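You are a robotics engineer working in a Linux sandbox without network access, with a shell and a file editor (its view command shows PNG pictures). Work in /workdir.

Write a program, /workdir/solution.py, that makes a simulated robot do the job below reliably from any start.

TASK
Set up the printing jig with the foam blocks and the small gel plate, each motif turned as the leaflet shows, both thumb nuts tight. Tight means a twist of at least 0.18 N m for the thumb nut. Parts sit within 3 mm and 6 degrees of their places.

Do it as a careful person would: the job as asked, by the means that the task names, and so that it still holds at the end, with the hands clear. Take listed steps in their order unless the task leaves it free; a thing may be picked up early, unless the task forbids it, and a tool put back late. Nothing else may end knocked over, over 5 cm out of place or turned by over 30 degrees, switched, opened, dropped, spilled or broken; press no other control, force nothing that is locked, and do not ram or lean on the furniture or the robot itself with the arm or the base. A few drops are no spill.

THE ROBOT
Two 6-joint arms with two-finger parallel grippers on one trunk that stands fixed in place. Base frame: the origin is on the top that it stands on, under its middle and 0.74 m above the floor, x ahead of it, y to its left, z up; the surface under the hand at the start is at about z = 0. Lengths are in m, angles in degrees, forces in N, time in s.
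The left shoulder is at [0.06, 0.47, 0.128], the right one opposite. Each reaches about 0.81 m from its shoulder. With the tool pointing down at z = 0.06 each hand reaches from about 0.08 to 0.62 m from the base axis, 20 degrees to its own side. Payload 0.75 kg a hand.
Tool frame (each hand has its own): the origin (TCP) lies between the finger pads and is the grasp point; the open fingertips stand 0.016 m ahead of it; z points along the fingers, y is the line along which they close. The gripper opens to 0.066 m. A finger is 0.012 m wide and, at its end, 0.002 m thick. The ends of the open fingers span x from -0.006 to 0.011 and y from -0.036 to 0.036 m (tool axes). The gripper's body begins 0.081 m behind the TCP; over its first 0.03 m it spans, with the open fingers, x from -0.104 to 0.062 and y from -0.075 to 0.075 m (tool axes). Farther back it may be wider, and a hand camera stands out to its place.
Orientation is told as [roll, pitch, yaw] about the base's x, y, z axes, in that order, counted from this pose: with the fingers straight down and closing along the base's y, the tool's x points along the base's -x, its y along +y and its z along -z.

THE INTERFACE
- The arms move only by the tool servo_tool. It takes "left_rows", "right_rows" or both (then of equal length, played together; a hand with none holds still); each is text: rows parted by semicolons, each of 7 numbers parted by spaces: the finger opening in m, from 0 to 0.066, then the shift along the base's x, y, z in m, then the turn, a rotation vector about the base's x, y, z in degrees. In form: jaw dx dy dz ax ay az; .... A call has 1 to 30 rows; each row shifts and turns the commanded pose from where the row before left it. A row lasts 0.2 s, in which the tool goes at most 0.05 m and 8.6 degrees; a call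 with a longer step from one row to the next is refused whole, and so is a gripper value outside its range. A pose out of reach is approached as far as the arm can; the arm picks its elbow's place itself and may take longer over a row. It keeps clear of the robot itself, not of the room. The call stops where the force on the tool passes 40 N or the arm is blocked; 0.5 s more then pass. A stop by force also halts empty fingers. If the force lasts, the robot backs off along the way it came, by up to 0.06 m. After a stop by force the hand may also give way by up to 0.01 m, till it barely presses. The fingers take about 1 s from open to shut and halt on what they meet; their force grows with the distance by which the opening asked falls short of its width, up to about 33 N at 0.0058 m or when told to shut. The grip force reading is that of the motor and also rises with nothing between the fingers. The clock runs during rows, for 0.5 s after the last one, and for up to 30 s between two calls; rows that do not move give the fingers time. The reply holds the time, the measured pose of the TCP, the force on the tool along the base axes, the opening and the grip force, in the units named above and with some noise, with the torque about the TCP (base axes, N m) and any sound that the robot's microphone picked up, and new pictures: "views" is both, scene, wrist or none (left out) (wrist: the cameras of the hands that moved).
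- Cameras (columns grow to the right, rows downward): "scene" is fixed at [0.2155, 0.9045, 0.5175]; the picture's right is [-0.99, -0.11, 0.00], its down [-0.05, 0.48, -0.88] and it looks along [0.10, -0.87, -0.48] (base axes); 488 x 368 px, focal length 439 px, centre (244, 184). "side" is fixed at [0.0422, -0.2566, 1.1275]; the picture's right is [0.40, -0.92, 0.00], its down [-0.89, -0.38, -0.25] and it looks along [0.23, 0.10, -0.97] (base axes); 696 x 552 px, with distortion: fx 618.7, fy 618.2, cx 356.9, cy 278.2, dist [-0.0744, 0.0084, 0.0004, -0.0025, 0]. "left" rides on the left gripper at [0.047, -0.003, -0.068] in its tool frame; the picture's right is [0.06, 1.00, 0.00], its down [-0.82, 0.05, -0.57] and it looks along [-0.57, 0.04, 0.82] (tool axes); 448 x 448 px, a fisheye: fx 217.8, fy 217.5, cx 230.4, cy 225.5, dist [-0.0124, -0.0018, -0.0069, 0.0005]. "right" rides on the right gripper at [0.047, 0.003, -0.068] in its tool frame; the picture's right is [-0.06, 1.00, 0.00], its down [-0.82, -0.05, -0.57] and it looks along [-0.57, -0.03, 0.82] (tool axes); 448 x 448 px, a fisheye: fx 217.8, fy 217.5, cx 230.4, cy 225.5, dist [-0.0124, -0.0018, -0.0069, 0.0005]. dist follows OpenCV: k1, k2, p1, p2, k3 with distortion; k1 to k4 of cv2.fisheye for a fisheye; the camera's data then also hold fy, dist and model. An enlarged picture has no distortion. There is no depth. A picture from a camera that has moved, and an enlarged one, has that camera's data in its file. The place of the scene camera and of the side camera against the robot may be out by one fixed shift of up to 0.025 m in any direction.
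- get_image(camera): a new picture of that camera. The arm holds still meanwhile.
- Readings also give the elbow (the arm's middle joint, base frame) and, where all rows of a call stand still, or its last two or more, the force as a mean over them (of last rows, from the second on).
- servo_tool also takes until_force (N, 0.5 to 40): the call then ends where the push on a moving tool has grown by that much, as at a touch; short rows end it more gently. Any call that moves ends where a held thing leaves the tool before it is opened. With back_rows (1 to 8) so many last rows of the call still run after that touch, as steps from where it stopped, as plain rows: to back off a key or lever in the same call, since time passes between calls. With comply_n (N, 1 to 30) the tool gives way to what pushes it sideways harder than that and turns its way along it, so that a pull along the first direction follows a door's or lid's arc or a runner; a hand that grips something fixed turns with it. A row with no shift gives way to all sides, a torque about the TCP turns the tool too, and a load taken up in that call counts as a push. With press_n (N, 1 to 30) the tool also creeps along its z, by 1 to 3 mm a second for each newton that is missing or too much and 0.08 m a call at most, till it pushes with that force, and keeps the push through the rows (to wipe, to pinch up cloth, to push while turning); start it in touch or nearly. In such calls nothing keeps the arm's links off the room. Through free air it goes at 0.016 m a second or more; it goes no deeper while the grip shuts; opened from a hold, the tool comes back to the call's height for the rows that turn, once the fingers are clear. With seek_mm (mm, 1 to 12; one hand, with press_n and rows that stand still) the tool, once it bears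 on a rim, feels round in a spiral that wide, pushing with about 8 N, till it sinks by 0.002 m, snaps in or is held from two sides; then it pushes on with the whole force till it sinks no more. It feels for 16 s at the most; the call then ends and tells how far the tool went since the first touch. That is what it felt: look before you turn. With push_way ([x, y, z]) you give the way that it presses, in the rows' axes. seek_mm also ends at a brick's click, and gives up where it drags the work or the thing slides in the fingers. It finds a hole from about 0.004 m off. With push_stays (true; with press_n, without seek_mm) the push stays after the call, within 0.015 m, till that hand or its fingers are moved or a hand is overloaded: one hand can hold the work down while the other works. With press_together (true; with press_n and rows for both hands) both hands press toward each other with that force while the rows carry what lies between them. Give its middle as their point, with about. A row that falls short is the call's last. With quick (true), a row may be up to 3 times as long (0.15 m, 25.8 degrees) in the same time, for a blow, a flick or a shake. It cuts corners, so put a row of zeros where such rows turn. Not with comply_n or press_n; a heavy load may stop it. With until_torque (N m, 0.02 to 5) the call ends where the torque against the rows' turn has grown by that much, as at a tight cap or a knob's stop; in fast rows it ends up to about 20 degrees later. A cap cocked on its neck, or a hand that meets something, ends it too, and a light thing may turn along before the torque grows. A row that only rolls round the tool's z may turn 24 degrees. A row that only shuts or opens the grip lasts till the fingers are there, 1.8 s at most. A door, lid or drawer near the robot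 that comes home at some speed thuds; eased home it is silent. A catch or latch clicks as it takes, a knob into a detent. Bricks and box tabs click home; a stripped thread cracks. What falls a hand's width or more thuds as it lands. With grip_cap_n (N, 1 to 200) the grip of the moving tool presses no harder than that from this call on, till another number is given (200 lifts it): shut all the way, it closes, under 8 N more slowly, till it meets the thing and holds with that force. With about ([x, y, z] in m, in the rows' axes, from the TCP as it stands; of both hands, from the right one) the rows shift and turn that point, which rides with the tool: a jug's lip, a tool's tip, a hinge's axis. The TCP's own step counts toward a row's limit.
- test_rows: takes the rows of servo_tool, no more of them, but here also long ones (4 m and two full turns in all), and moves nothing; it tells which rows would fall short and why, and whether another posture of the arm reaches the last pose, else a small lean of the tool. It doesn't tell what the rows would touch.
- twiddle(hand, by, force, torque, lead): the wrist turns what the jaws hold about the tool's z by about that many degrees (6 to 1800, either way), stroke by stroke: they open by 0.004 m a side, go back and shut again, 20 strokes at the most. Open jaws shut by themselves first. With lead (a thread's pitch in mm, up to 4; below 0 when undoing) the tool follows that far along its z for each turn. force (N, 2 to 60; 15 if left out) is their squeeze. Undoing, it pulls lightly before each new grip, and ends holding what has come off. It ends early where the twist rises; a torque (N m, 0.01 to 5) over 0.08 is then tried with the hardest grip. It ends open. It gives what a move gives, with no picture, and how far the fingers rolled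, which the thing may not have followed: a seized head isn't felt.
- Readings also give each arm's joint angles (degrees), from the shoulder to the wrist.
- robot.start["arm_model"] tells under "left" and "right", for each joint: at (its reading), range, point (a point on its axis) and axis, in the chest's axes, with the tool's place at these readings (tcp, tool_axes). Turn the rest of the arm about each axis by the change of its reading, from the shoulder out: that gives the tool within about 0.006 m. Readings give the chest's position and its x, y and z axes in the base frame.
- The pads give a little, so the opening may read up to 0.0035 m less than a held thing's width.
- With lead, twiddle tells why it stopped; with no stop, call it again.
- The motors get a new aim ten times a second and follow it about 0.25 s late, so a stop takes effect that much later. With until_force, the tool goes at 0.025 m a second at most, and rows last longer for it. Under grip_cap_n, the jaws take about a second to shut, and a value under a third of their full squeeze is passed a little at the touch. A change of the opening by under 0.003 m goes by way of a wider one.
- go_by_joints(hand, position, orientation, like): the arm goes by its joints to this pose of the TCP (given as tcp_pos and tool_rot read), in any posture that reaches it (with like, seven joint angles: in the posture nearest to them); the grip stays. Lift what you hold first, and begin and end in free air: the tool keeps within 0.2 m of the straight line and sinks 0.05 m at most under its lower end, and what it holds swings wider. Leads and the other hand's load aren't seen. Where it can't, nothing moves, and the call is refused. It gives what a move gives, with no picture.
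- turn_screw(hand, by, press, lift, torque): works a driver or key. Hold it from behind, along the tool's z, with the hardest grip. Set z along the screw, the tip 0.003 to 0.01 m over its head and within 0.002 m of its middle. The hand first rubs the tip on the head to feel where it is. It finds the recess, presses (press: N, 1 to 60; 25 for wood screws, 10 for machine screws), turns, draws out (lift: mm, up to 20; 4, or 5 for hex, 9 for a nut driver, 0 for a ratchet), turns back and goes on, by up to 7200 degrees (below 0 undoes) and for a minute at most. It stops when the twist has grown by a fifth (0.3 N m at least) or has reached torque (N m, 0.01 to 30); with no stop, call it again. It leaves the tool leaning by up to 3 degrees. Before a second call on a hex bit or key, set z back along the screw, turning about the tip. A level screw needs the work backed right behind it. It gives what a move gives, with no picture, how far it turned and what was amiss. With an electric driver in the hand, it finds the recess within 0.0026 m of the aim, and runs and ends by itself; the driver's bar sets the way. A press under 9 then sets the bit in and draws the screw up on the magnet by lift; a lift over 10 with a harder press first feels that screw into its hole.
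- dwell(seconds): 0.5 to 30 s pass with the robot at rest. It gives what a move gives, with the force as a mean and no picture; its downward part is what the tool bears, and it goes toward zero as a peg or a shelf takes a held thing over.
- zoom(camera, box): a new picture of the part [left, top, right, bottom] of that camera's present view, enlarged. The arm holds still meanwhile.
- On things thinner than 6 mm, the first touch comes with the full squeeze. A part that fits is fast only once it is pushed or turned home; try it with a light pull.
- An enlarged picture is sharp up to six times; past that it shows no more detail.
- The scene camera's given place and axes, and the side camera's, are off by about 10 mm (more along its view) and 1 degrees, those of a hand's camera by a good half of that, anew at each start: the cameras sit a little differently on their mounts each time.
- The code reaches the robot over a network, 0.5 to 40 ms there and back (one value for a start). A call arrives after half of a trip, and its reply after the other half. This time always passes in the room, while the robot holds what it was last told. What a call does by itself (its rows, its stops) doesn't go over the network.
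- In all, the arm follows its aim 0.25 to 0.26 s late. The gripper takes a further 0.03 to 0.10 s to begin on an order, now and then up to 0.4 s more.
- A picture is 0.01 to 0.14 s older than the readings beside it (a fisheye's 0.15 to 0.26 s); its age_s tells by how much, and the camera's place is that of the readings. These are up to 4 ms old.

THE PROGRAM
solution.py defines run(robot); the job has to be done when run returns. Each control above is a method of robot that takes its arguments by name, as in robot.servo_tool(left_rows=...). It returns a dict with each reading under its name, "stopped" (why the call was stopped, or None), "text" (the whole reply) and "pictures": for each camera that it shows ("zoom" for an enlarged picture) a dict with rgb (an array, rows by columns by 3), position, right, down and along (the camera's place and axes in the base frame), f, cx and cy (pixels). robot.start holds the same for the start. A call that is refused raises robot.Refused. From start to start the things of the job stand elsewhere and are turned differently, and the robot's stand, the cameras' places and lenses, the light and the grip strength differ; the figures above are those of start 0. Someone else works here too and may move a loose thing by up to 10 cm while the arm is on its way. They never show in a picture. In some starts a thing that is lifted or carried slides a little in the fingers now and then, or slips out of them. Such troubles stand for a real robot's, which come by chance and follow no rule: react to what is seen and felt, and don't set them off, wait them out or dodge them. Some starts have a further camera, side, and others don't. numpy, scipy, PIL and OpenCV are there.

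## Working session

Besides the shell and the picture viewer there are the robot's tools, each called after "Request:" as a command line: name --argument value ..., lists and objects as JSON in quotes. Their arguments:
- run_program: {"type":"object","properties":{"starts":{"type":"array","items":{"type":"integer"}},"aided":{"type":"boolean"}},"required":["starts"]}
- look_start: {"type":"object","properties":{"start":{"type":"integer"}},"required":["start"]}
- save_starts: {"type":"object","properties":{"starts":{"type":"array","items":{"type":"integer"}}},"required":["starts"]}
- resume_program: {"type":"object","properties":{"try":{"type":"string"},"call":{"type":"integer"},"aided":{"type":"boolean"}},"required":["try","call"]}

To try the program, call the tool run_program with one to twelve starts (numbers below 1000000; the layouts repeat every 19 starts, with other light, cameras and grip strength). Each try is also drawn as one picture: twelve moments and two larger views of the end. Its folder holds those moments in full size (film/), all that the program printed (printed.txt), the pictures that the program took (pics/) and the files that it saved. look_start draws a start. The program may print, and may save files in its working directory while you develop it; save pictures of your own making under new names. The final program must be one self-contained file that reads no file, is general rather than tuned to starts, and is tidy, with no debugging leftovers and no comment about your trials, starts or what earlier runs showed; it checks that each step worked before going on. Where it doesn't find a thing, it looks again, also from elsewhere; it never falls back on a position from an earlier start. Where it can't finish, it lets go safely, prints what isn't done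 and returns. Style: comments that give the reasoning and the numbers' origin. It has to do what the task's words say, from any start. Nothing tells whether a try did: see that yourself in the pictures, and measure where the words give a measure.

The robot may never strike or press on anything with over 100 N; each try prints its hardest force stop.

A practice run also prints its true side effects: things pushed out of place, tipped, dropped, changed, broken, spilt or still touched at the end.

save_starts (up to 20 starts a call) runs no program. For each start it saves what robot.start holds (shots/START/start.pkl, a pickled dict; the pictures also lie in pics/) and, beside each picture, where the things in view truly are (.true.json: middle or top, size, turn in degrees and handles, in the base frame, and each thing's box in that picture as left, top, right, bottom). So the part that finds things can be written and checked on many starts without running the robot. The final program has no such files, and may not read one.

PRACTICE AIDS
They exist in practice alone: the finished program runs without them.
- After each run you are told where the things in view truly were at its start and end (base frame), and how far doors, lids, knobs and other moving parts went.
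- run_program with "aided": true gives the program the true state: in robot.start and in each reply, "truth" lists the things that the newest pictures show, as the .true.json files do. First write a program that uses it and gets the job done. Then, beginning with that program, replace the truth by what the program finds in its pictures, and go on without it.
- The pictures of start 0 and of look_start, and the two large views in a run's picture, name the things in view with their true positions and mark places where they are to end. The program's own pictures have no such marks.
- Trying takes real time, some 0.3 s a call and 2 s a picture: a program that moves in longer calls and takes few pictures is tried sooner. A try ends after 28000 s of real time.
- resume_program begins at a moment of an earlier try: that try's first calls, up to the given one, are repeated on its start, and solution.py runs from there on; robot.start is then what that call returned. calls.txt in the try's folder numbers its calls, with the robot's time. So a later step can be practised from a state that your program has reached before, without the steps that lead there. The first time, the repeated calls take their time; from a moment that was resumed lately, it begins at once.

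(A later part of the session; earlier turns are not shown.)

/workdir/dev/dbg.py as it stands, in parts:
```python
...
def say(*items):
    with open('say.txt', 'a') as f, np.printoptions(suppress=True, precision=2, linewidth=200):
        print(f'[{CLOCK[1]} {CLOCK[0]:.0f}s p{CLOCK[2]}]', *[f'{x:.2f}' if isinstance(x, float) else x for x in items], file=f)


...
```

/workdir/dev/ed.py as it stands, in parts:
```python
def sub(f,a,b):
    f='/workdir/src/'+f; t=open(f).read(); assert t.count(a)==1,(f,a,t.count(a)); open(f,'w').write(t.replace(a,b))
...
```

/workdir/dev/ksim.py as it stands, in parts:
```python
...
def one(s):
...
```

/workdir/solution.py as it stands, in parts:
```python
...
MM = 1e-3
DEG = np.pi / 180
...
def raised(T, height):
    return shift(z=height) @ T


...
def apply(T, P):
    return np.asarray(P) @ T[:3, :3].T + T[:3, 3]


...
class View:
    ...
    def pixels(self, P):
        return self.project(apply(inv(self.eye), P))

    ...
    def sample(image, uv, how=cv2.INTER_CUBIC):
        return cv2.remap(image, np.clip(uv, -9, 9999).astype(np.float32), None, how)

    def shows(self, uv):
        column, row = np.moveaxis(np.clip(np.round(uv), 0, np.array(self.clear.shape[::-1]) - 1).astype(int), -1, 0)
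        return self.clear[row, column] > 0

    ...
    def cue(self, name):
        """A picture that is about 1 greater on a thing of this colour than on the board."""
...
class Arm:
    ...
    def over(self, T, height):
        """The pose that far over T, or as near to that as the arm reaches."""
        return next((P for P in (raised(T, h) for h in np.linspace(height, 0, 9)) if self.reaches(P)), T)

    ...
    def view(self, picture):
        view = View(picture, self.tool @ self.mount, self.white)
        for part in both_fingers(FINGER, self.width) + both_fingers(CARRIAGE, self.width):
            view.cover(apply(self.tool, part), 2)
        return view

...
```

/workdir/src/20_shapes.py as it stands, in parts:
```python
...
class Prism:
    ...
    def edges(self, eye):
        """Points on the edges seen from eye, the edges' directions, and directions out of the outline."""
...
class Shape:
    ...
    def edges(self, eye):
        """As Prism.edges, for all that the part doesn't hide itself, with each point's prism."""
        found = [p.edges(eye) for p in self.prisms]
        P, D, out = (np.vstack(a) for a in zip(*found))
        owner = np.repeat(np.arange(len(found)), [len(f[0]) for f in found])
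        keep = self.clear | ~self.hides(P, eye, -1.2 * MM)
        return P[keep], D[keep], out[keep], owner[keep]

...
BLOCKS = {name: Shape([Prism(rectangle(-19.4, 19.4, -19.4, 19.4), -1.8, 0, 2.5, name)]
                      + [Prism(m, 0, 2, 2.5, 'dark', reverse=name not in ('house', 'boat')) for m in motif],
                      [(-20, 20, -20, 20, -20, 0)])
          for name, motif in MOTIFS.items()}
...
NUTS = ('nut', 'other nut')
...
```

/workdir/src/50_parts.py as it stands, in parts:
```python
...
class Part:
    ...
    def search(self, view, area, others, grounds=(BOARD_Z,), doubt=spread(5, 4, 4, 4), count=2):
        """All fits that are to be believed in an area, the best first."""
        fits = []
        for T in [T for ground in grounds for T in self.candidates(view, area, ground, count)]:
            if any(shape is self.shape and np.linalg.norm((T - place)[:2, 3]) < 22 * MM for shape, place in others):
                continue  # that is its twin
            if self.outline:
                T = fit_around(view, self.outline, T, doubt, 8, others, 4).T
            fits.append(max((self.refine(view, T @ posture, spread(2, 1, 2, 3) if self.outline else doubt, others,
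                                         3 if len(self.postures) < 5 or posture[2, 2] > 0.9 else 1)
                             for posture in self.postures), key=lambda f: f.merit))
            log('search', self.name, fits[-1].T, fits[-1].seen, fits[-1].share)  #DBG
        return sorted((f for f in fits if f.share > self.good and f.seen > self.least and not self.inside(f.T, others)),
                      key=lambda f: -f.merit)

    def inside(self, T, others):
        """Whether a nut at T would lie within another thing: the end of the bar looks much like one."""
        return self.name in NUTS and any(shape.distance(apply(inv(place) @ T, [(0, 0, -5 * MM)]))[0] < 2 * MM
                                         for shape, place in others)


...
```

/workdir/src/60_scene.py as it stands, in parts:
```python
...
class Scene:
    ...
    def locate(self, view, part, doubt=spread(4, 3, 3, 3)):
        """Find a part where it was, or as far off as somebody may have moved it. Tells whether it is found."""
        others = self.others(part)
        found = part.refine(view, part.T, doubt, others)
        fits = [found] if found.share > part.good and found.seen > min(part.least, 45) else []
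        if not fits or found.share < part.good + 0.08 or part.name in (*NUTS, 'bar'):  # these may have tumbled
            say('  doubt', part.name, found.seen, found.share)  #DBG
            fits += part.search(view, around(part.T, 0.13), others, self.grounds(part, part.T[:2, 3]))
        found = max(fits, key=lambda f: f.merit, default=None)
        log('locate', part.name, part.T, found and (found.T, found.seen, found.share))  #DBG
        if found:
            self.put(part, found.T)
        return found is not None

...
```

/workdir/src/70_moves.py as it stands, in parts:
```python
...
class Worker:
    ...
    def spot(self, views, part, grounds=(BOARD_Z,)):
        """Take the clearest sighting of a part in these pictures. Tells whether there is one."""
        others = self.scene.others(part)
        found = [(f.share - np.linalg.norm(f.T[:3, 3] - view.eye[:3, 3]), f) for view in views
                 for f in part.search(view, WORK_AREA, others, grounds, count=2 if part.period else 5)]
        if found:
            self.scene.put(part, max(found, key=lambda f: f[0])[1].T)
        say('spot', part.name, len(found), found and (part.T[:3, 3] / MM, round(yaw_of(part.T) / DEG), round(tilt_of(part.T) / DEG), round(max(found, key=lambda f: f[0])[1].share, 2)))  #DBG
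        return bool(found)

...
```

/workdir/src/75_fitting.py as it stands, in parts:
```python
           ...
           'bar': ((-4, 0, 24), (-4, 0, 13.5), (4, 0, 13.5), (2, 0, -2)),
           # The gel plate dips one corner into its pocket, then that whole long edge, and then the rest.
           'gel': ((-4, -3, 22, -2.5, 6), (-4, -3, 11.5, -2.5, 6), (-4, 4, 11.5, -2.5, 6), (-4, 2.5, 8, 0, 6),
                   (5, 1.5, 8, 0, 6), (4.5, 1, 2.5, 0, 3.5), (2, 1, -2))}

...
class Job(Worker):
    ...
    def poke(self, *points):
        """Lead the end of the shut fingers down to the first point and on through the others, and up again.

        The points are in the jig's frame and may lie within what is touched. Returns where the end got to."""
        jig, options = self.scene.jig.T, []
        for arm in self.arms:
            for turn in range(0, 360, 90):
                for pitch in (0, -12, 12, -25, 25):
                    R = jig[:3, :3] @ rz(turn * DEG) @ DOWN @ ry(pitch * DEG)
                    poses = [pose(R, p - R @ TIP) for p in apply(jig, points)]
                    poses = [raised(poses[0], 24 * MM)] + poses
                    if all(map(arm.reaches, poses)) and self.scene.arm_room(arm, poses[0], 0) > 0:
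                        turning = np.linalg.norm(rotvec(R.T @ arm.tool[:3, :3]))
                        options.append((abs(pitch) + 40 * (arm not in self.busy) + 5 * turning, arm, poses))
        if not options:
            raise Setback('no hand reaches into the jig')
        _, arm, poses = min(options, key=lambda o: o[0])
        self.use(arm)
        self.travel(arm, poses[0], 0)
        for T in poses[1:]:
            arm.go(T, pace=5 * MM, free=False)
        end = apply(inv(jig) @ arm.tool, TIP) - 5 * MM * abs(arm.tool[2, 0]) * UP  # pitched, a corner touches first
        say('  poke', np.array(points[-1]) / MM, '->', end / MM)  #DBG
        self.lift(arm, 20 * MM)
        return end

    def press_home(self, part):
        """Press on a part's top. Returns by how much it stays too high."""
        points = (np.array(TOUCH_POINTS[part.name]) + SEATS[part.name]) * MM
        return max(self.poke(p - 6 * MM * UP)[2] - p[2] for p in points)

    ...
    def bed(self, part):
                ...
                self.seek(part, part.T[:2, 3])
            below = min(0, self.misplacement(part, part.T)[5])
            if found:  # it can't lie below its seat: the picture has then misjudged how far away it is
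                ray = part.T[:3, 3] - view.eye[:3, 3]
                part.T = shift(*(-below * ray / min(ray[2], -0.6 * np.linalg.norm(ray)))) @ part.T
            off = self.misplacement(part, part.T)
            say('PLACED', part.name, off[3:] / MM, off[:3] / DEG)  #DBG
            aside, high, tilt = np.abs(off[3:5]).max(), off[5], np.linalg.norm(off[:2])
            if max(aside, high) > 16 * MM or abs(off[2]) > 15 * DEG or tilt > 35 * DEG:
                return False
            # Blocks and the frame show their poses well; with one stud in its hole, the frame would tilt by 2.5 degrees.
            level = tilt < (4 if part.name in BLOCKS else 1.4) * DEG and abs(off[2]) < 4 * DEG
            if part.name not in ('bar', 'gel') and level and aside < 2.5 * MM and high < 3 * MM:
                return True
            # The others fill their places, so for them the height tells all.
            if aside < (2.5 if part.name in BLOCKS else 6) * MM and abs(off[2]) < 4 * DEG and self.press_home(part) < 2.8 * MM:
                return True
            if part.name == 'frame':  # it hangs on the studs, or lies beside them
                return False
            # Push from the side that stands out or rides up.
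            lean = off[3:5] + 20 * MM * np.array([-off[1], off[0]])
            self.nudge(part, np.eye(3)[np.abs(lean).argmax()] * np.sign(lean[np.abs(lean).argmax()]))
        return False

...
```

View /workdir/dev/s.png

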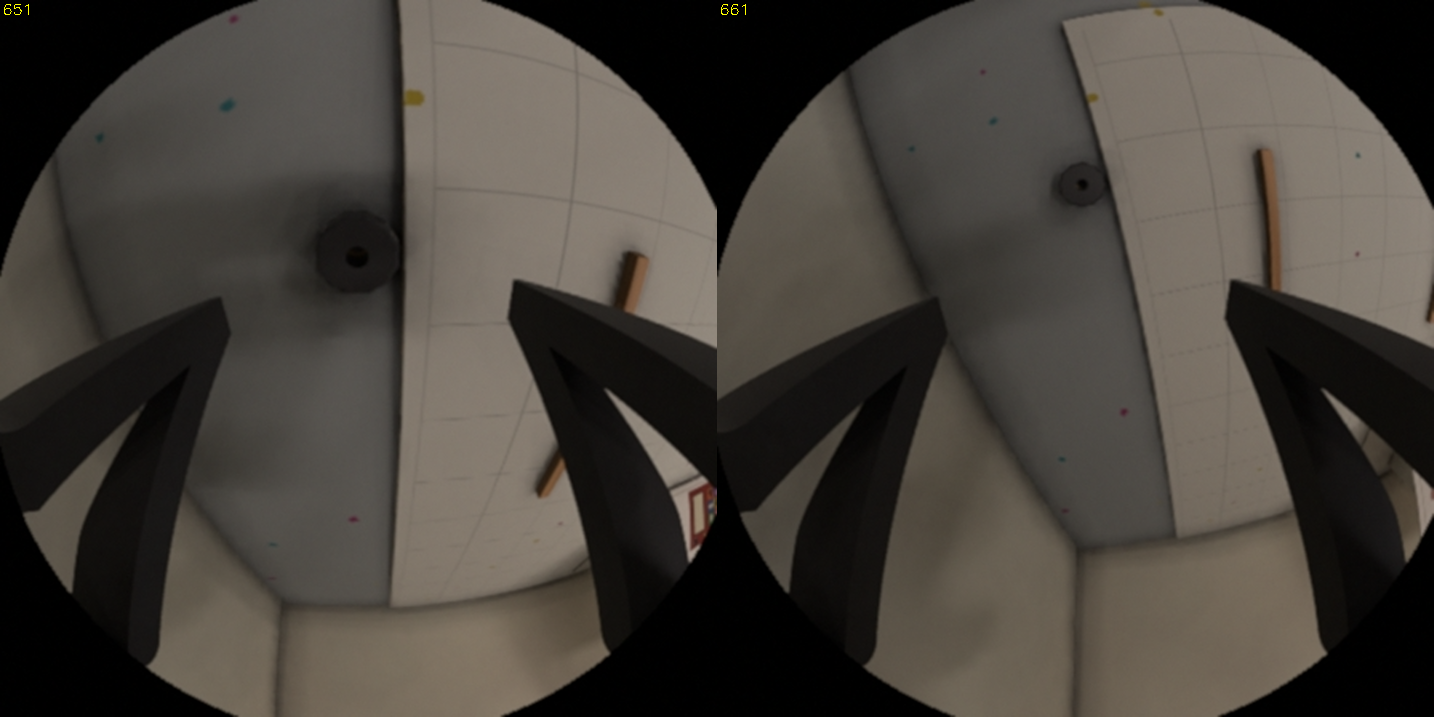

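```bash
cd /workdir && sed -n 1,184p src/20_shapes.py | cut -c1-220 | grep -v "^ *(\|^ *'" | head -170; cat src/40_arm.py src/15_setback.py
```

```text
# ---------------------------------------------------------------- the parts
# Sizes are in mm, measured once from close pictures of the parts. Each part's frame has z up.
# The jig's has its origin in the middle of its top face, x to the small pocket, y to the studs.

def rectangle(x0, x1, y0, y1):
    return [(x0, y0), (x1, y0), (x1, y1), (x0, y1)]


def circle(x, y, r, n=24):
    return [(x + r * np.cos(a), y + r * np.sin(a)) for a in np.arange(n) * 2 * np.pi / n]


def mirrored(half):
    """A whole outline from its right half, which runs upward and begins and ends on x = 0."""
    return half + [(-x, y) for x, y in half[-2:0:-1]]


def turned(outline):
    """An outline turned a quarter turn clockwise."""
    return [(y, -x) for x, y in outline]


class Prism:
    """An upright prism, or a hole of that form, as the edges that a camera would see of it.

    Without creases only its silhouette counts; radius is the rounding of its edges. cue names a
    quality of colour (see View.cue) that is greater inside the outline, or outside it if reverse."""

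    def __init__(self, corners, bottom, top, step, cue=None, reverse=False, hole=False, creases=False,
                 foot=True, uprights=False, radius=0.0):
        self.corners = np.array(corners, float) * MM
        self.cue, self.sense = cue, -1 if reverse else 1
        self.bottom, self.top, self.radius = bottom * MM, top * MM, radius * MM
        self.hole, self.creases, self.foot, self.uprights = hole, creases, foot, uprights
        sides = np.roll(self.corners, -1, 0) - self.corners
        counts = np.maximum(1, np.round(np.linalg.norm(sides, axis=1) / (step * MM))).astype(int)
        self.side = np.repeat(np.arange(len(sides)), counts)
        share = np.concatenate([(np.arange(n) + 0.5) / n for n in counts])
        self.xy = self.corners[self.side] + share[:, None] * sides[self.side]
        self.along = np.c_[unit(sides), np.zeros(len(sides))]
        self.normal = np.cross(self.along, UP) * (-1 if hole else 1)
        n = max(2, round((top - bottom) / step))
        self.levels = self.bottom + (self.top - self.bottom) * (np.arange(n) + 0.5) / n

    def moved(self, by):
        new = copy.copy(self)
        new.corners, new.xy = self.corners + by[:2], self.xy + by[:2]
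        new.bottom, new.top, new.levels = self.bottom + by[2], self.top + by[2], self.levels + by[2]
        return new

    def edges(self, eye):
        """Points on the edges seen from eye, the edges' directions, and directions out of the outline."""
        facing = ((eye[:2] - self.corners) * self.normal[:, :2]).sum(1) > 0
        rows = []
        for z, way, cap_seen in ((self.top, 1, eye[2] > self.top), (self.bottom, -1, eye[2] < self.bottom)):
            use = ((facing | cap_seen) if self.creases else (facing != cap_seen))[self.side]
            P = np.c_[self.xy, np.full(len(self.xy), z)]
            if way < 0:
                use &= self.foot
                if self.hole:  # the floor's edge shows only through the opening
                    at_rim = P + (eye - P) * (self.top - z) / max(eye[2] - z, MM)
                    use &= ((at_rim[:, :2] > self.corners.min(0)) & (at_rim[:, :2] < self.corners.max(0))).all(1)
            rows.append(np.c_[P, self.along[self.side], self.normal[self.side] + way * UP][use])
        if self.uprights:
            for i in np.flatnonzero(facing != np.roll(facing, 1)):
                out = self.normal[i] + self.normal[i - 1]
                rows.append([np.r_[self.corners[i], z, UP, out] for z in self.levels])
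        P, D, out = np.split(np.vstack(rows), 3, axis=1)
        if self.radius:
            across = unit(np.cross(D, eye - P))
            P = P + self.radius * (across * np.sign((across * out).sum(1, keepdims=True)) - out)
        return P, D, out * (-1 if self.hole else 1)


class Shape:
    """A part: prisms for its edges, and boxes (x0, x1, y0, y1, z0, z1) for its bulk."""

    def __init__(self, prisms, boxes, clear=False):
        self.prisms, self.cues, self.clear = prisms, [(p.cue, p.sense) for p in prisms], clear
        self.boxes = np.array(boxes, float).reshape(-1, 3, 2) * MM
        self.low, self.high = self.boxes[:, :, 0].min(0), self.boxes[:, :, 1].max(0)

    def joined(self, other, at):
        return Shape(self.prisms + [p.moved(at) for p in other.prisms],
                     np.vstack([self.boxes, other.boxes + at[:, None]]) / MM)

    def edges(self, eye):
        """As Prism.edges, for all that the part doesn't hide itself, with each point's prism."""
        found = [p.edges(eye) for p in self.prisms]
        P, D, out = (np.vstack(a) for a in zip(*found))
        owner = np.repeat(np.arange(len(found)), [len(f[0]) for f in found])
        keep = self.clear | ~self.hides(P, eye, -1.2 * MM)
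        return P[keep], D[keep], out[keep], owner[keep]

    def hides(self, P, eye, grown):
        """Which of the points this part, grown by so much, hides from eye (all in its frame)."""
        ray = (eye - P)[:, None]
        ray = np.where(np.abs(ray) < 1e-9, 1e-9, ray)
        a = (self.boxes[:, :, 0] - grown - P[:, None]) / ray
        b = (self.boxes[:, :, 1] + grown - P[:, None]) / ray
        enter, leave = np.minimum(a, b).max(2), np.maximum(a, b).min(2)
        return ((enter < leave) & (leave > 0) & (enter < 1)).any(1)

    def distance(self, P):
        """Distance of points (in its frame) from the part; negative inside it."""
        d = np.maximum(self.boxes[:, :, 0] - P[:, None], P[:, None] - self.boxes[:, :, 1])
        return (np.linalg.norm(np.maximum(d, 0), axis=2) + np.minimum(d.max(2), 0)).min(1)

    def points(self, step=12 * MM):
        """A grid of points over the part's boxes."""
        return np.vstack([grid(box, step) for box in self.boxes])


def grid(box, step):
    axes = [np.linspace(a, b, int(np.ceil((b - a) / step)) + 1) for a, b in box]
    return np.stack(np.meshgrid(*axes), -1).reshape(-1, 3)


BOARD_Z = 6 * MM             # the work board's top over the table
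JIG_Z = BOARD_Z + 22 * MM    # the jig's top
BIG = (-94.8, 1.75, -71.35, 49.4)
SMALL = (30.15, 86.85, -71.35, 49.4)
STUDS = ((-80, 72), (80, 72))
STUD_TOP = 16 * MM
BLOCK_TOP = 12.5 * MM        # the seated blocks' motifs
PLATE = 8 * MM               # the frame's thickness

JIG = Shape(
    [Prism(rectangle(-110, 110, -91, 91), -15, 0, 6, creases=True)]
    + [Prism(rectangle(*p), -9, 0, 4, hole=True, creases=True) for p in (BIG, SMALL)],
    [(-110, 110, -91, 91, -22, -9), (-110, 110, -91, BIG[2], -9, 0), (-110, 110, BIG[3], 91, -9, 0),
    + [(x - 3, x + 3, y - 3, y + 3, 0, 16) for x, y in STUDS])
JIG_OUTLINE = Shape([Prism(rectangle(-110, 110, -91, 91), -15, 0, 6, 'wood')], [(-110, 110, -91, 91, -15, 0)])

# The frame's origin is in the middle of its plate's top face; its windows are 2 mm wider than the pockets.
WINDOWS = ((-97.0, 3.6, -73.5, 51.4), (28.0, 88.9, -73.5, 51.4))
FRAME_BOXES = [(-110, 110, -91, -73.5, -8, 0), (-110, 110, 51.4, 91, -8, 0), (-110, -97, -91, 91, -8, 0),
FRAME = Shape(
    [Prism(rectangle(-110, 110, -91, 91), -8, 0, 5, creases=True),
     Prism(rectangle(-35, 35, 63, 77), 0, 18, 4, 'frame', reverse=True, radius=0.5)]
    + [Prism(rectangle(*w), -8, 0, 5, hole=True, creases=True) for w in WINDOWS]
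    + [Prism(circle(x, y, 3.55, 10), -8, 0, 4, hole=True, creases=True, foot=False) for x, y in STUDS], FRAME_BOXES)
FRAME_OUTLINE = Shape(
    [Prism(rectangle(-110, 110, -91, 91), -8, 0, 6, 'frame')]
    + [Prism(rectangle(*w), -8, 0, 6, 'frame', reverse=True, hole=True) for w in WINDOWS], FRAME_BOXES)

# The motifs, upright as on the leaflet: black on house and boat, else white.
# A block's origin is in the middle of its coloured sheet.
MOTIFS = {
}
BLOCKS = {name: Shape([Prism(rectangle(-19.4, 19.4, -19.4, 19.4), -1.8, 0, 2.5, name)]
                      + [Prism(m, 0, 2, 2.5, 'dark', reverse=name not in ('house', 'boat')) for m in motif],
                      [(-20, 20, -20, 20, -20, 0)])
          for name, motif in MOTIFS.items()}

# The bar's origin is in the middle of its top; the gel plate's is on its green carrier, under the clear gel.
BAR = Shape([Prism(rectangle(-7.55, 7.55, -59, 59), -20, 0, 2.5, 'soot', uprights=True, radius=1.5)],
            [(-8, 8, -59, 59, -20, 0)])
GEL = Shape([Prism(rectangle(-27.7, 27.7, -60, 60), -13, 0, 3, 'gel', uprights=True, radius=1.4),
             Prism(rectangle(-27.1, 27.1, -60.2, 60.2), 0, 8.4, 3, foot=False, radius=4.6)],
            [(-28, 28, -60, 60, -13, 8.5)], clear=True)

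# The nut's origin is in the middle of its knob's top; the brass collar is below the knob.
NUTS = ('nut', 'other nut')
NUT = Shape([Prism(circle(0, 0, 12.6), -10, 0, 2.5, 'soot', uprights=True),
             Prism(circle(0, 0, 3.2, 12), -16, 0, 2.5, hole=True, creases=True, foot=False),
             Prism(circle(0, 0, 6.5, 16), -16, -10, 2.5, 'brass', uprights=True)],
            [(-12, 12, -7, 7, -10, 0), (-7, 7, -12, 12, -10, 0), (-10, 10, -10, 10, -10, 0), (-5, 5, -5, 5, -16, -10)])



# ---------------------------------------------------------------- the arms
# Link lengths and joint ranges are those of robot.start['arm_model']. Angles are counted as the right arm reads them.

SHOULDER = {'left': np.array([0.06, 0.47, 0.128]), 'right': np.array([0.06, -0.47, 0.128])}
UPPER_ARM, FOREARM, HAND = np.array([0.0596, 0, 0.3]), 0.3, 0.2
# Just short of the stops and of a straight wrist. With the elbow at 27 degrees, only 6 mm of reach are left.
LOWEST = np.array([-173, -102, 27, -173, 3, -173]) * DEG
HIGHEST = np.array([173, 68, 176, 173, 124.5, 173]) * DEG
SPARE = np.array([3, 3, 5, 3, 2.5, 5]) * DEG  # what plans leave of these ranges, for corrections
DOWN = np.diag([-1.0, 1, -1])  # the tool's axes when it points down, at no yaw
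OPEN = 0.066
# Where the cameras are meant to sit on the hands.
MOUNT = {'left': twist(np.r_[np.array([-28.09, -26.42, 83.55]) * DEG, np.array([47.04, -2.83, -68.5]) * MM]),
         'right': twist(np.r_[np.array([-26.88, -28.5, 90.13]) * DEG, np.array([47.07, 2.8, -68.45]) * MM])}


def chain(hand, q):
    """The elbow's place and the tool's pose at these joint angles."""
    R = rz(q[0]) @ ry(q[1])
    elbow = SHOULDER[hand] + R @ UPPER_ARM
    R = R @ ry(q[2])
    wrist = elbow + FOREARM * R[:, 2]
    R = R @ rz(q[3]) @ ry(q[4]) @ rz(q[5])
    return elbow, pose(R, wrist + HAND * R[:, 2])


def tool_at(hand, q):
    return chain(hand, q)[1]


def joints_at(hand, T):
    """The joint angles, elbow up, for a tool pose; for one out of reach the elbow is straight."""
    wrist = T[:3, 3] - HAND * T[:3, 2] - SHOULDER[hand]
    upper = np.linalg.norm(UPPER_ARM)
    kink = np.arctan2(UPPER_ARM[0], UPPER_ARM[2])
    bend = np.arccos(np.clip((wrist @ wrist - upper ** 2 - FOREARM ** 2) / (2 * upper * FOREARM), -1, 1))
    swing = np.arctan2(wrist[1], wrist[0])
    lean = (np.arctan2(np.hypot(wrist[0], wrist[1]), wrist[2])
            - np.arctan2(FOREARM * np.sin(bend), upper + FOREARM * np.cos(bend)))
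    M = (rz(swing) @ ry(lean + bend)).T @ T[:3, :3]
    return np.array([swing, lean - kink, bend + kink, np.arctan2(M[1, 2], M[0, 2]),
                     np.arccos(np.clip(M[2, 2], -1, 1)), np.arctan2(M[2, 1], -M[2, 0])])


def sag_and_play(hand, q):
    """By how much each joint hangs beyond its command, and by how much friction makes it trail.

    Both were fitted to the readings of free moves; they grow with the torque of the arm's weight."""
    def energy(q):
        elbow, T = chain(hand, q)
        return 9.81 * (0.775 * elbow[2] + 0.375 * apply(T, (0, 0, -HAND))[2] + 0.9 * apply(T, (-0.01, 0, -0.12))[2])
    level = energy(q)
    weight = np.array([0] + [(level - energy(q + 1e-5 * e)) / 1e-5 for e in np.eye(6)[1:5]] + [0])
    sag = weight * (0, 0.14, 0, 0.7, 0.5, 0) + (0, 0, 0.53, 0, 0, 0)
    play = np.array([0.28, 0.16 + 0.08 * abs(weight[1]), 0.33, 0.1, 0.08, 0.26])
    return sag * DEG, play * DEG


def way_between(A, B, long_way=False):
    """The way from one tool pose to another, as a function of its share. The TCP goes straight, and the
    tool turns about the vertical, so that a thing that is level in the hand at both ends stays level."""
    x, y, z, w = Rotation.from_matrix(B[:3, :3] @ A[:3, :3].T).as_quat()
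    turn = wrap(2 * np.arctan2(z, w))
    if long_way:
        turn -= np.copysign(2 * np.pi, turn)
    lean = np.r_[rotvec(rz(-turn) @ B[:3, :3] @ A[:3, :3].T), 0, 0, 0]

    def at(s):
        return pose(rz(s * turn) @ twist(s * lean)[:3, :3] @ A[:3, :3], A[:3, 3] + s * (B[:3, 3] - A[:3, 3]))
    return at, np.linalg.norm(B[:3, 3] - A[:3, 3]), np.hypot(turn, np.linalg.norm(lean))


def told_eye(picture):
    """The camera's pose as the readings have it; this dates the arm's pose to the picture."""
    axes = np.array([picture['right'], picture['down'], picture['along']]).T
    return pose(Rotation.from_matrix(axes).as_matrix(), picture['position'])


class Arm:
    """One arm with its camera. Poses are true ones: the joints' and the camera's errors are taken out."""

    def __init__(self, robot, hand):
        self.robot, self.hand = robot, hand
        self.offsets, self.mount, self.white = np.zeros(6), MOUNT[hand], np.ones(3)
        self.note(robot.start)
        self.told_mount = inv(self.tool) @ told_eye(robot.start['pictures'][hand])
        # Rows are steps of a commanded pose that is never told; it is estimated, and corrected after each free move.
        self.command, self.unsure = self.standstill(), True
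        self.jaw = float(np.clip(self.width, 0, OPEN))
        self.roll_torques = [0.09] * 3  # readings while turning nuts, begun with the wrist's usual friction

    def note(self, reply):
        R = Rotation.from_euler('xyz', reply[self.hand + '_tool_rot'], degrees=True).as_matrix() @ DOWN
        self.q = joints_at(self.hand, pose(R, reply[self.hand + '_tcp_pos']))
        self.width = reply[self.hand + '_grip_width']
        self.roll_torque = -R[:, 2] @ reply[self.hand + '_moment']  # with which the hand twists what it holds
        return reply

    @property
    def tool(self):
        return tool_at(self.hand, self.q + self.offsets)

    def reaches(self, T):
        q = joints_at(self.hand, T) - self.offsets
        return bool((q > LOWEST + SPARE).all() and (q < HIGHEST - SPARE).all())

    def over(self, T, height):
        """The pose that far over T, or as near to that as the arm reaches."""
        return next((P for P in (raised(T, h) for h in np.linspace(height, 0, 9)) if self.reaches(P)), T)

    def way(self, A, B, pace=30 * MM):
        """Poses, one a row, that ease from A to B within the joints' ranges; None if there are none."""
        for long_way in (False, True):
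            at, length, angle = way_between(A, B, long_way)
            # A row may turn 8.6 degrees; the eased middle is a quarter faster than the mean.
            rows = int(np.ceil(1.25 * max(length / pace, angle / (7.8 * DEG))))
            speed = np.minimum(np.minimum(np.arange(1, rows + 1), np.arange(rows, 0, -1)), max(1, rows // 5))
            poses = [at(s) for s in np.cumsum(speed) / max(speed.sum(), 1)] or [B]
            q = np.array([joints_at(self.hand, T) - self.offsets for T in [A] + poses])
            low, high = np.minimum(LOWEST, q[0] - DEG), np.maximum(HIGHEST, q[0] + DEG)
            if (q > low).all() and (q < high).all() and np.abs(np.diff(q, axis=0)).max() < 30 * DEG:
                return poses
        return None

    def vantages(self, point, distance, roll, lean, tilt):
        """Poses in reach whose camera has the point in the clear part of its picture, that far beyond the TCP.

        The tool is rolled, leans sideways, and tilts outward by as near to tilt as it can (all in degrees)."""
        outward = np.arctan2(*(point - SHOULDER[self.hand])[1::-1])
        for angle in sorted(range(-40, 70, 5), key=lambda a: abs(a - tilt)):
            R = rz(outward) @ ry(-angle * DEG) @ rx(lean * DEG) @ DOWN @ rz(roll * DEG)
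            T = pose(R, point - R @ (0.015, 0, distance))
            if self.reaches(T) and joints_at(self.hand, T)[2] > 40 * DEG:
                yield T

    def play(self, commands, jaws, **options):
        """Send commanded poses and finger openings as rows."""
        rows = []
        for T, jaw in zip(commands, jaws):
            step = np.r_[T[:3, 3] - self.command[:3, 3], rotvec(T[:3, :3] @ self.command[:3, :3].T) / DEG]
            parts = int(max(np.linalg.norm(step[:3]) / 0.049, np.linalg.norm(step[3:]) / 8.5)) + 1
            rows += [' '.join(f'{v:.5f}' for v in np.r_[jaw, step / parts])] * parts
            self.command, self.jaw = T, jaw
        for first in range(0, len(rows), 30):
            reply = self.note(self.robot.servo_tool(**{self.hand + '_rows': '; '.join(rows[first:first + 30])}, **options))
            log('rows', self.hand, len(rows), self.command, self.tool, self.width, reply['stopped'])  #DBG
            [say('HEARD', line) for line in reply['text'].splitlines() if 'sound' in line or 'hear' in line]  #DBG
            trouble = reply['stopped'] or 'out of reach' in reply['text'] and f'the {self.hand} arm fell short'
            if trouble:
                say('STOPPED', trouble)  #DBG
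                self.command, self.unsure = self.standstill(), True  # the robot has moved the command by itself
                raise Setback(trouble)

    def standstill(self):
        """The command in the middle of each joint's play: under it the arm neither creeps nor pushes."""
        self.side = np.zeros(6)
        return tool_at(self.hand, self.q - sag_and_play(self.hand, self.q)[0])

    def follow(self, poses, jaw=None, free=True, rest=1):
        """Lead the tool through the poses. Each joint's command leads by its play, the way it is to move.

        free says that the hand touches nothing at the end, so what it misses by is an error of the command."""
        commands, q = [], self.q
        for T in poses:
            before, q = q, joints_at(self.hand, T) - self.offsets
            self.side = np.clip(self.side + (q - before) / (0.1 * DEG), -1, 1)
            sag, play = sag_and_play(self.hand, q)
            commands.append(tool_at(self.hand, q - sag + play * self.side))
        commands += commands[-1:] * rest
        self.play(commands, [self.jaw if jaw is None else jaw] * len(commands))
        if free:
            # Most of a miss is the arm's tremor of about 0.8 mm, which passes; so only a part is taken as error.
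            gain = 0.9 if self.unsure else 0.4
            self.command = tool_at(self.hand, joints_at(self.hand, self.command) + gain * (self.q - q))
            self.unsure = False

    def go(self, *stops, pace=30 * MM, **options):
        """Go straight from stop to stop."""
        poses = []
        for A, B in zip((self.tool,) + stops, stops):
            way = self.way(A, B, pace)
            if way is None:
                raise Setback(f'the {self.hand} arm has no way to {np.round(B[:3, 3], 3)}')
            poses += way
        self.follow(poses, **options)

    def settle(self, T, within, point):
        """Close in till a point that rides with the tool is that close to its place at T. Returns the last aim.

        The joints with the least play do most of it; those with much would stick and then jump."""
        place = apply(T, point)
        for _ in range(3):
            q, here = self.q + self.offsets, apply(self.tool, point)
            if np.linalg.norm(place - here) < within:
                break
            say('  settle', (here - place) / MM)  #DBG
            levers = np.array([apply(tool_at(self.hand, q + 1e-5 * e), point) - here for e in np.eye(6)]) / 1e-5
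            reluctance = np.diag(0.05 + 0.25 * sag_and_play(self.hand, q)[1] / DEG) ** 2
            T = tool_at(self.hand, q + np.linalg.solve(levers @ levers.T + reluctance, levers @ (place - here)))
            self.follow([T])
        return T

    def grip(self, jaw, **options):
        self.play([self.standstill()] * 3, [self.jaw, jaw, jaw], **options)

    def view(self, picture):
        view = View(picture, self.tool @ self.mount, self.white)
        for part in both_fingers(FINGER, self.width) + both_fingers(CARRIAGE, self.width):
            view.cover(apply(self.tool, part), 2)
        return view

    def look(self):
        picture = self.picture = self.robot.get_image(camera=self.hand)['pictures'][self.hand]
        q0 = self.q  #DBG
        self.q = joints_at(self.hand, told_eye(picture) @ inv(self.told_mount))
        log('drift', untwist(inv(tool_at(self.hand, q0)) @ tool_at(self.hand, self.q)))  #DBG
        log('picture', self.hand, picture, self.q, self.width, self.offsets, self.mount, self.white)  #DBG
        return self.view(picture)

    def find_mount(self, picture):
        """Find where the camera sits on the hand, from where the fingers show in its picture."""
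        view = View(picture, np.eye(4), self.white)
        found = fit_around(view, Fingers(self.width), inv(MOUNT[self.hand]), spread(1, 1, 6, 6), 8, tries=16)
        self.mount = inv(found.T)
        return found.share


class Setback(Exception):
    """A step didn't work out; the caller looks again and tries anew."""


class Lost(Setback):
    """A search of the whole table has not found a thing."""
```

```bash
cd /workdir && python3 - <<'E'
import glob,re
for d in sorted(glob.glob('runs/0[23][139]_start*')):
    try: L=open(d+'/say.txt').read().split('\n')
    except: continue
    idx=[i for i,l in enumerate(L) if 'plan gel' in l]
    end=[i for i,l in enumerate(L) if 'plan frame' in l]
    if not idx or not end: continue
    seg=L[idx[0]:end[0]]
    s=''
    for l in seg:
        if 'plan gel' in l: s+=' '+re.search(r'\(.*?\)',l).group(0)
        if 'at [5.' in l: s+=' A'+re.search(r'-> (\[.*?\])',l).group(1)
        if 'at [2.' in l: s+=' z'+re.search(r'-> \[(.*?)\]',l).group(1).split()[2]
        if 'wiggle' in l: s+=' w'
        if 'SETBACK' in l: s+=' S'
    print(d[5:],re.sub(' +',' ',s))
E
```

```text
029_start20  ('left', 90, 20, 10.5) S ('left', 90, 20, 10.5) A[0.98 0.54 5.22]
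029_start22  ('left', 270, 0, 16) S ('left', 270, 0, 16) S ('left', 270, 0, 16) ('right', 90, 0, 10.5) A[-0.58 -1.39 8.94] w w w
029_start25  ('left', 90, 0, 16) ('right', 270, 0, 10.5) A[2.41 0.99 7.66]
029_start27  ('left', 270, 0, 10.5) A[ 1.21 -1.12 7.98]
029_start28  ('left', 90, 20, 10.5) A[0.28 0.95 5.81]
029_start30  ('left', 90, 20, 10.5) A[-0.24 -0.8 6.81]
029_start31  ('left', 90, 0, 10.5) A[ 0.52 -0.75 8.61]
029_start32  ('left', 90, 20, 10.5) A[ 3.22 -0.83 4.09]
029_start34  ('left', 90, 20, 10.5) A[ 1.71 -1.24 7.27]
029_start36  ('left', 90, 0, 10.5) ('left', 90, 0, 10.5) A[1.61 0.97 6.55]
029_start37  ('left', 90, 0, 16) ('right', 270, 0, 10.5) A[2.4 2.13 8.73]
031_start38  ('left', 270, -10, 10.5) S ('left', 90, -10, 10.5) ('left', 90, 30, 10.5) A[-4.48 -0.46 7.52] w w
031_start42  ('left', 90, 0, 10.5) ('left', 270, 0, 10.5) A[ 1.54 -0.39 6.93]
031_start43  ('left', 90, 0, 16) S ('left', 270, 0, 16) ('right', 90, 0, 10.5) A[ 1.89 -0.07 7.66]
031_start47  ('left', 90, 10, 10.5) S ('right', 270, 30, 10.5) S ('right', 90, 0, 10.5) A[-0.54 0.21 8.46] w w w A[-2.21 -0.15 8.14] w w w A[ 1.16 -0.13 6.45]
031_start48  ('left', 90, 0, 16) ('right', 270, 0, 10.5) A[2.89 0.14 7.57]
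031_start50  ('left', 90, 0, 10.5) A[ 0.31 -0.15 7.1 ]
031_start51  ('left', 90, 20, 10.5) A[1.2 0.98 8.03]
031_start52  ('left', 90, 0, 16) ('right', 270, 0, 10.5) A[1.3 1.44 7.46]
031_start54  ('left', 90, 0, 10.5) ('right', 270, 0, 10.5) A[-0.05 -0.1 7.8 ]
031_start55  ('left', 90, 0, 10.5) ('left', 90, 0, 10.5) A[2.3 0.27 9.83] w
031_start56  ('left', 270, 0, 16) ('right', 90, 0, 10.5) A[1.61 0.88 8.53]
033_start57  ('left', 270, -20, 10.5) A[-2.56 2.28 7.44]
033_start58  ('left', 270, 30, 10.5) A[ 2.58 -0.97 5.7 ]
033_start59  ('left', 270, -10, 10.5) A[-2.83 0.03 9.9 ] w w w
033_start60  ('left', 270, 0, 16) ('right', 90, 0, 10.5) A[-3.06 -2.7 7.61] w w w A[-0.39 -2.05 8.62] w w w S ('right', 270, 20, 10.5) A[-1.81 -2.71 6.31] w w
033_start61  ('left', 90, 0, 10.5) A[1.74 0.14 8.15]
033_start62  ('left', 90, 0, 16) ('right', 270, 0, 10.5) A[2.53 1.71 8.22]
033_start63  ('left', 90, 0, 16) ('right', 270, 0, 10.5) A[ 0.34 -1.24 7.74]
033_start64  ('left', 90, 0, 10.5) ('right', 270, 0, 10.5) A[1.22 1.52 8.58]
033_start69  ('left', 90, 0, 10.5) A[-2.16 0.26 8.5 ] w w w A[-0.94 0.62 8.19] w w w
033_start70  ('left', 270, 30, 10.5) A[0.84 0.03 5.37]
033_start74  ('left', 90, 20, 10.5) A[1.74 0.28 6.24]
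033_start75  ('left', 90, 0, 16) ('right', 270, 0, 10.5) A[1.18 1.86 8.62]
```

```bash
cd /workdir && cp -r src src_old_033 && cp solution.py dev/solution_033.py && python3 - <<'E'
exec(open('/workdir/dev/ed.py').read())
sub('50_parts.py',"""f.seen > self.least and not self.inside(f.T, others)),
                      key=lambda f: -f.merit)""","""f.seen > self.least and not self.mistaken(view, f.T, others)),
                      key=lambda f: -f.merit)""")
sub('50_parts.py','''    def inside(self, T, others):
        """Whether a nut at T would lie within another thing: the end of the bar looks much like one."""
''','''    def mistaken(self, view, T, others):
        """Whether a fit is of something else: the bar's empty slot has the bar's edges, and its end looks like a nut."""
        if self.name == 'bar':
            uv = view.pixels(apply(T, np.linspace((0, -50, -3), (0, 50, -3), 21)[None] * MM))
            return 2 * ((view.sample(view.cue('wood'), uv) > 0.35) & view.shows(uv)).sum() > view.shows(uv).sum()
''')
sub('60_scene.py',"""        fits = [found] if found.share > part.good and found.seen > min(part.least, 45) else []
""","""        # A nut in shadow on the grey table shows poorly, but bare ground bears out less than 0.4 of its edges.
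        believed = found.share > (0.48 if part.name in NUTS else part.good) and found.seen > min(part.least, 45)
        fits = [found] if believed and not part.mistaken(view, found.T, others) else []
""")
sub('70_moves.py',"count=2 if part.period else 5)]","count=6 if part.colour == 'dark' else 2)]")
sub('75_fitting.py',"poses = [raised(poses[0], 24 * MM)] + poses","poses = [arm.over(poses[0], 34 * MM)] + poses")
sub('75_fitting.py',"""            if max(aside, high) > 16 * MM or abs(off[2]) > 15 * DEG or tilt > 35 * DEG:
                return False
""","""            # The sunken bar's height is hard to see; a block that tilts much is wedged, and pushing makes that worse.
            if (aside > 16 * MM or high > (22 if part.name == 'bar' else 16) * MM or abs(off[2]) > 15 * DEG
                    or tilt > (10 if part.name in BLOCKS else 35) * DEG):
                return False
""")
sub('75_fitting.py',"""            if aside < (2.5 if part.name in BLOCKS else 6) * MM and abs(off[2]) < 4 * DEG and self.press_home(part) < 2.8 * MM:
                return True
""","""            if aside < (2.5 if part.name in BLOCKS else 6) * MM and abs(off[2]) < 4 * DEG:
                high = self.press_home(part)
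                if high < 2.2 * MM:
                    return high > -3.5 * MM  # else the finger met nothing
""")
sub('75_fitting.py',"""           # The gel plate dips one corner into its pocket, then that whole long edge, and then the rest.
           'gel': ((-4, -3, 22, -2.5, 6), (-4, -3, 11.5, -2.5, 6), (-4, 4, 11.5, -2.5, 6), (-4, 2.5, 8, 0, 6),
                   (5, 1.5, 8, 0, 6), (4.5, 1, 2.5, 0, 3.5), (2, 1, -2))}""","""           # The gel plate dips one corner into its pocket, then that whole long edge. It goes on in a zigzag, as it
           # would jam like a drawer if it kept rubbing on one end wall.
           'gel': ((-4, -4, 22, -2.5, 6), (-4, -4, 11.5, -2.5, 6), (-4, 4, 11.5, -2.5, 6), (-4, 3, 8, 0, 6),
                   (6, -2.5, 8.5, 0, 6), (6, 3, 8.5, 0, 6), (5, 0, 2.5, 0, 3.5), (2, 0, -2))}""")
E
cat dev/ed.py; cat dev/ksim.py; grep -n "JIG = Shape" -A6 src/20_shapes.py
```

```text
def sub(f,a,b):
    f='/workdir/src/'+f; t=open(f).read(); assert t.count(a)==1,(f,a,t.count(a)); open(f,'w').write(t.replace(a,b))
def between(f,a,b,new):
    f='/workdir/src/'+f; t=open(f).read(); assert t.count(a)==1,(f,a,t.count(a)); i=t.index(a); j=t.index(b,i); open(f,'w').write(t[:i]+new+t[j:])
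"""ksim.py first last : the motion logic on made-up layouts, with ideal arms and eyes"""
import sys,traceback
exec(open('/workdir/dev/t6.py').read().split("if __name__")[0])
from multiprocessing import Pool
NOTES=[]
def say(*a):
    if a[0] in('SETBACK','plan','plan righting','screw'): NOTES.append(a)
SMALLS=[n for n in SEATS if n!='frame']
def clear(sc,p,T,gap):
    pts=p.shape.points(8*MM);P=apply(T,pts[pts[:,2]<p.shape.low[2]+MM]);P=np.vstack([P+(0,0,h) for h in(0.002,0.012)])
    keep=sc.fixed
    if p.name=='frame': sc.fixed=[keep[0],keep[1],keep[3]]
    r=sc.room_beside(P,p); sc.fixed=keep
    return r>gap and .04<T[0,3]<.62 and -.6<T[1,3]<.56
def lay(sc,p,x,y,yaw):
    if p.name=='jig': return flat(x,y,JIG_Z,yaw)
    if p.name=='frame': return flat(x,y,.021,yaw)
    return flat(x,y,sc.ground(np.array([x,y,0]))-p.shape.low[2],yaw)
def layout(s,R):
    if s<19: return true_scene(s)
    sc=Scene();sc.set_board((R.choice([.423,.473]),R.choice([.002,-.048])))
    for n in ['jig','frame']+SMALLS:
        p=sc.parts[n]
        for k in range(500):
            i=R.randint(19);src=true_scene.cache[i]
            m=n if n in('jig','frame') else R.choice(list(NUTS) if n in NUTS else SMALLS[:-2])
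            xy=src.parts[m].T[:2,3]-src.board+sc.board+R.randn(2)*(.012 if n=='jig' else .025)
            yaw=R.uniform(-np.pi,np.pi) if R.rand()<.7 else -np.pi/2
            T=lay(sc,p,*xy,yaw)
            if n in NUTS and R.rand()<.06: T=flat(*xy,T[2,3]+p.shape.low[2],yaw)@resting(NUT,rx(90*DEG))
            if n=='bar' and s%7==0: T=flat(*xy,T[2,3]+p.shape.low[2],yaw)@resting(BAR,ry(90*DEG))
            if clear(sc,p,T,8*MM): p.T=T;break
        else: return layout(s,R)
    return sc
true_scene.cache=[true_scene(i) for i in range(19)]
class V: pass
def one(s):
    global fit_around
    R=np.random.RandomState(s);NOTES.clear();t0=time.time()
    job=Job(Fake(start_of(s%19)));sc=job.scene=layout(s,R);stat=dict(rows=0,room=1,elbow=999,where=None)
    for a in job.arms: a.offsets=R.randn(6)*[.5,.5,.5,1.5,1.5,1.5]*DEG;a.between=0
    def follow(self,poses,jaw=None,free=True,rest=1):
        for T in poses:
            q=joints_at(self.hand,T)-self.offsets;stat['elbow']=min(stat['elbow'],q[2]/DEG);stat['rows']+=1
            if (q<LOWEST-[2*DEG,2*DEG,8*DEG,2*DEG,2*DEG,2*DEG]).any() or (q>HIGHEST+2*DEG).any(): NOTES.append(('LIMIT',q/DEG))
            hp=apply(T,HAND_POINTS);r=sc.room(hp,*sc.parts.values())
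            if r<stat['room']: stat['room'],stat['where']=r,T[:3,3]
        self.q=joints_at(self.hand,(shift(*R.randn(3)*.0005)@poses[-1]) if poses else self.tool)-self.offsets
        if jaw is not None: self.jaw=jaw;self.width=jaw
    def grip(self,jaw,**k):
        if jaw>0: self.between=0
        self.jaw,self.width=jaw,max(jaw,self.between)
    def look(self):
        v=V();v.eye=self.tool@self.mount;return v
    Arm.follow,Arm.grip,Arm.look=follow,grip,look
    def close_on(grasp,opening):
        grasp.arm.between=grasp.width-MM;Worker.close_on(job,grasp,opening)
    job.close_on=close_on
    def move(p,near,r):
        for k in range(100):
            T=lay(sc,p,*(near+R.uniform(-r,r,2)),R.uniform(-3,3))
            if clear(sc,p,T,4*MM): return T
    lost={}
    def locate(view,p,*a,**k):
        if p.name=='bar' and 15*DEG<tilt_of(p.T)<40*DEG: p.T=flat(*p.T[:2,3],JIG_Z+BLOCK_TOP+.02,np.arctan2(-p.T[0,1],p.T[1,1]))
        if s>=19 and p is not sc.jig and p.name!='frame' and np.linalg.norm((p.T-job.seat(p))[:2,3])>.03 and R.rand()<.06:
            T=move(p,p.T[:2,3],.07)
            if T is not None: p.T=T
        return True
    sc.locate=locate;sc.review=lambda *a:None
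    def nut_height(grasp,turn,height):
        arm,part=grasp.arm,grasp.part;job.use(arm);job.travel(arm, arm.over(raised(job.seat(part) @ turn, height) @ grasp.G, HOVER), OPEN);return height
    job.nut_height=nut_height
    def check_hold(view):
        g=job.held;g.part.T=g.carried()
    job.check_hold=check_hold;job.find_jig=lambda *a:True
    job.spot=lambda *a:True
    fit_around=lambda view,shape,T,*a:Fit(T,30,R.choice([.3,.8]))
    def comes_loose():
        if np.linalg.norm((job.held.carried()-job.seat(job.held.part))[:2,3])>.01 or R.rand()<.3: return True
        job.let_go(job.held.arm,.037);return False
    job.comes_loose=comes_loose
    def turn_nut(grasp,seat,turns,height):
        grasp.arm.follow([raised(seat@T,height)@grasp.G for T in turns[::3]]);return height<1e-4
    job.turn_nut=turn_nut
    def insert(turn):
        if s>=19 and R.rand()<.08: raise Setback('made up')
        p=job.held.part;Job.insert(job,turn);p.T=job.seat(p)@turn
    job.insert=insert
    res='ok'
    try:
        for a in job.arms:
            n=0
            for roll,lean,tilt,d in CALIBRATION_VIEWS:
                with suppress(Setback): job.look_at(a,sc.jig.T[:3,3],d,roll,lean,tilt);n+=1
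            for xy in SURVEY[a.hand][:4]:
                try: job.look_at(a,(*xy,.02),.21)
                except Setback as e: NOTES.append(('SETBACK','survey',e))
            if n<6: NOTES.append(('SETBACK','calibration views',n))
        for name in SEATS: job.fit_part(sc.parts[name])
        job.finish()
    except Setback as e:
        res=f'FAIL {name}: {e} at {np.round(sc.parts[name].T[:3,3],3)} jig {np.round(sc.jig.T[:2,3],3)} {yaw_of(sc.jig.T)/DEG:.0f} board {sc.board}'
        pickle.dump({n:p.T for n,p in sc.parts.items()},open(f'/tmp/ks_{s}.pkl','wb'))
    except Exception: res='CRASH '+traceback.format_exc()
    sb=[' '.join(str(x) for x in n[1:]) for n in NOTES if n[0] in('SETBACK','LIMIT') and 'made up' not in str(n[1])]
    nuts=[f'{n[1][0][0]}{n[1][2]}:{n[2]}' for n in NOTES if n[0]=='screw']
    return s,res,sb,nuts,stat,time.time()-t0,sum(n[0]=='plan' and n[4] is not True or n[0]=='plan righting' for n in NOTES),list(NOTES) if len(sys.argv)==2 else None
if __name__=='__main__':
    if len(sys.argv)==2:
        r=one(int(sys.argv[1]));[print(*n) for n in r[-1]];print(r[1]);sys.exit()
    bad=0
    with Pool(os.cpu_count()) as P:
        for s,res,sb,nuts,st,t,rel,_ in P.imap(one,range(int(sys.argv[1]),int(sys.argv[2])) if sys.argv[1]!='list' else map(int,sys.argv[2:])):
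            bad+=res!='ok'
            if res!='ok' or sb or st['room']<-3*MM or s<19 or sys.argv[1]=='list': print(s,res,nuts,f"room {st['room']/MM:.0f} elbow {st['elbow']:.0f} relays {rel} {t:.0f}s",len(sb),sb[:2],flush=True)
    print('bad',bad)
129:JIG = Shape(
130-    [Prism(rectangle(-110, 110, -91, 91), -15, 0, 6, creases=True)]
131-    + [Prism(rectangle(*p), -9, 0, 4, hole=True, creases=True) for p in (BIG, SMALL)],
132-    [(-110, 110, -91, 91, -22, -9), (-110, 110, -91, BIG[2], -9, 0), (-110, 110, BIG[3], 91, -9, 0),
133-     (-110, BIG[0], -91, 91, -9, 0), (BIG[1], SMALL[0], -91, 91, -9, 0), (SMALL[1], 110, -91, 91, -9, 0)]
134-    + [(x - 3, x + 3, y - 3, y + 3, 0, 16) for x, y in STUDS])
135-JIG_OUTLINE = Shape([Prism(rectangle(-110, 110, -91, 91), -15, 0, 6, 'wood')], [(-110, 110, -91, 91, -15, 0)])
```

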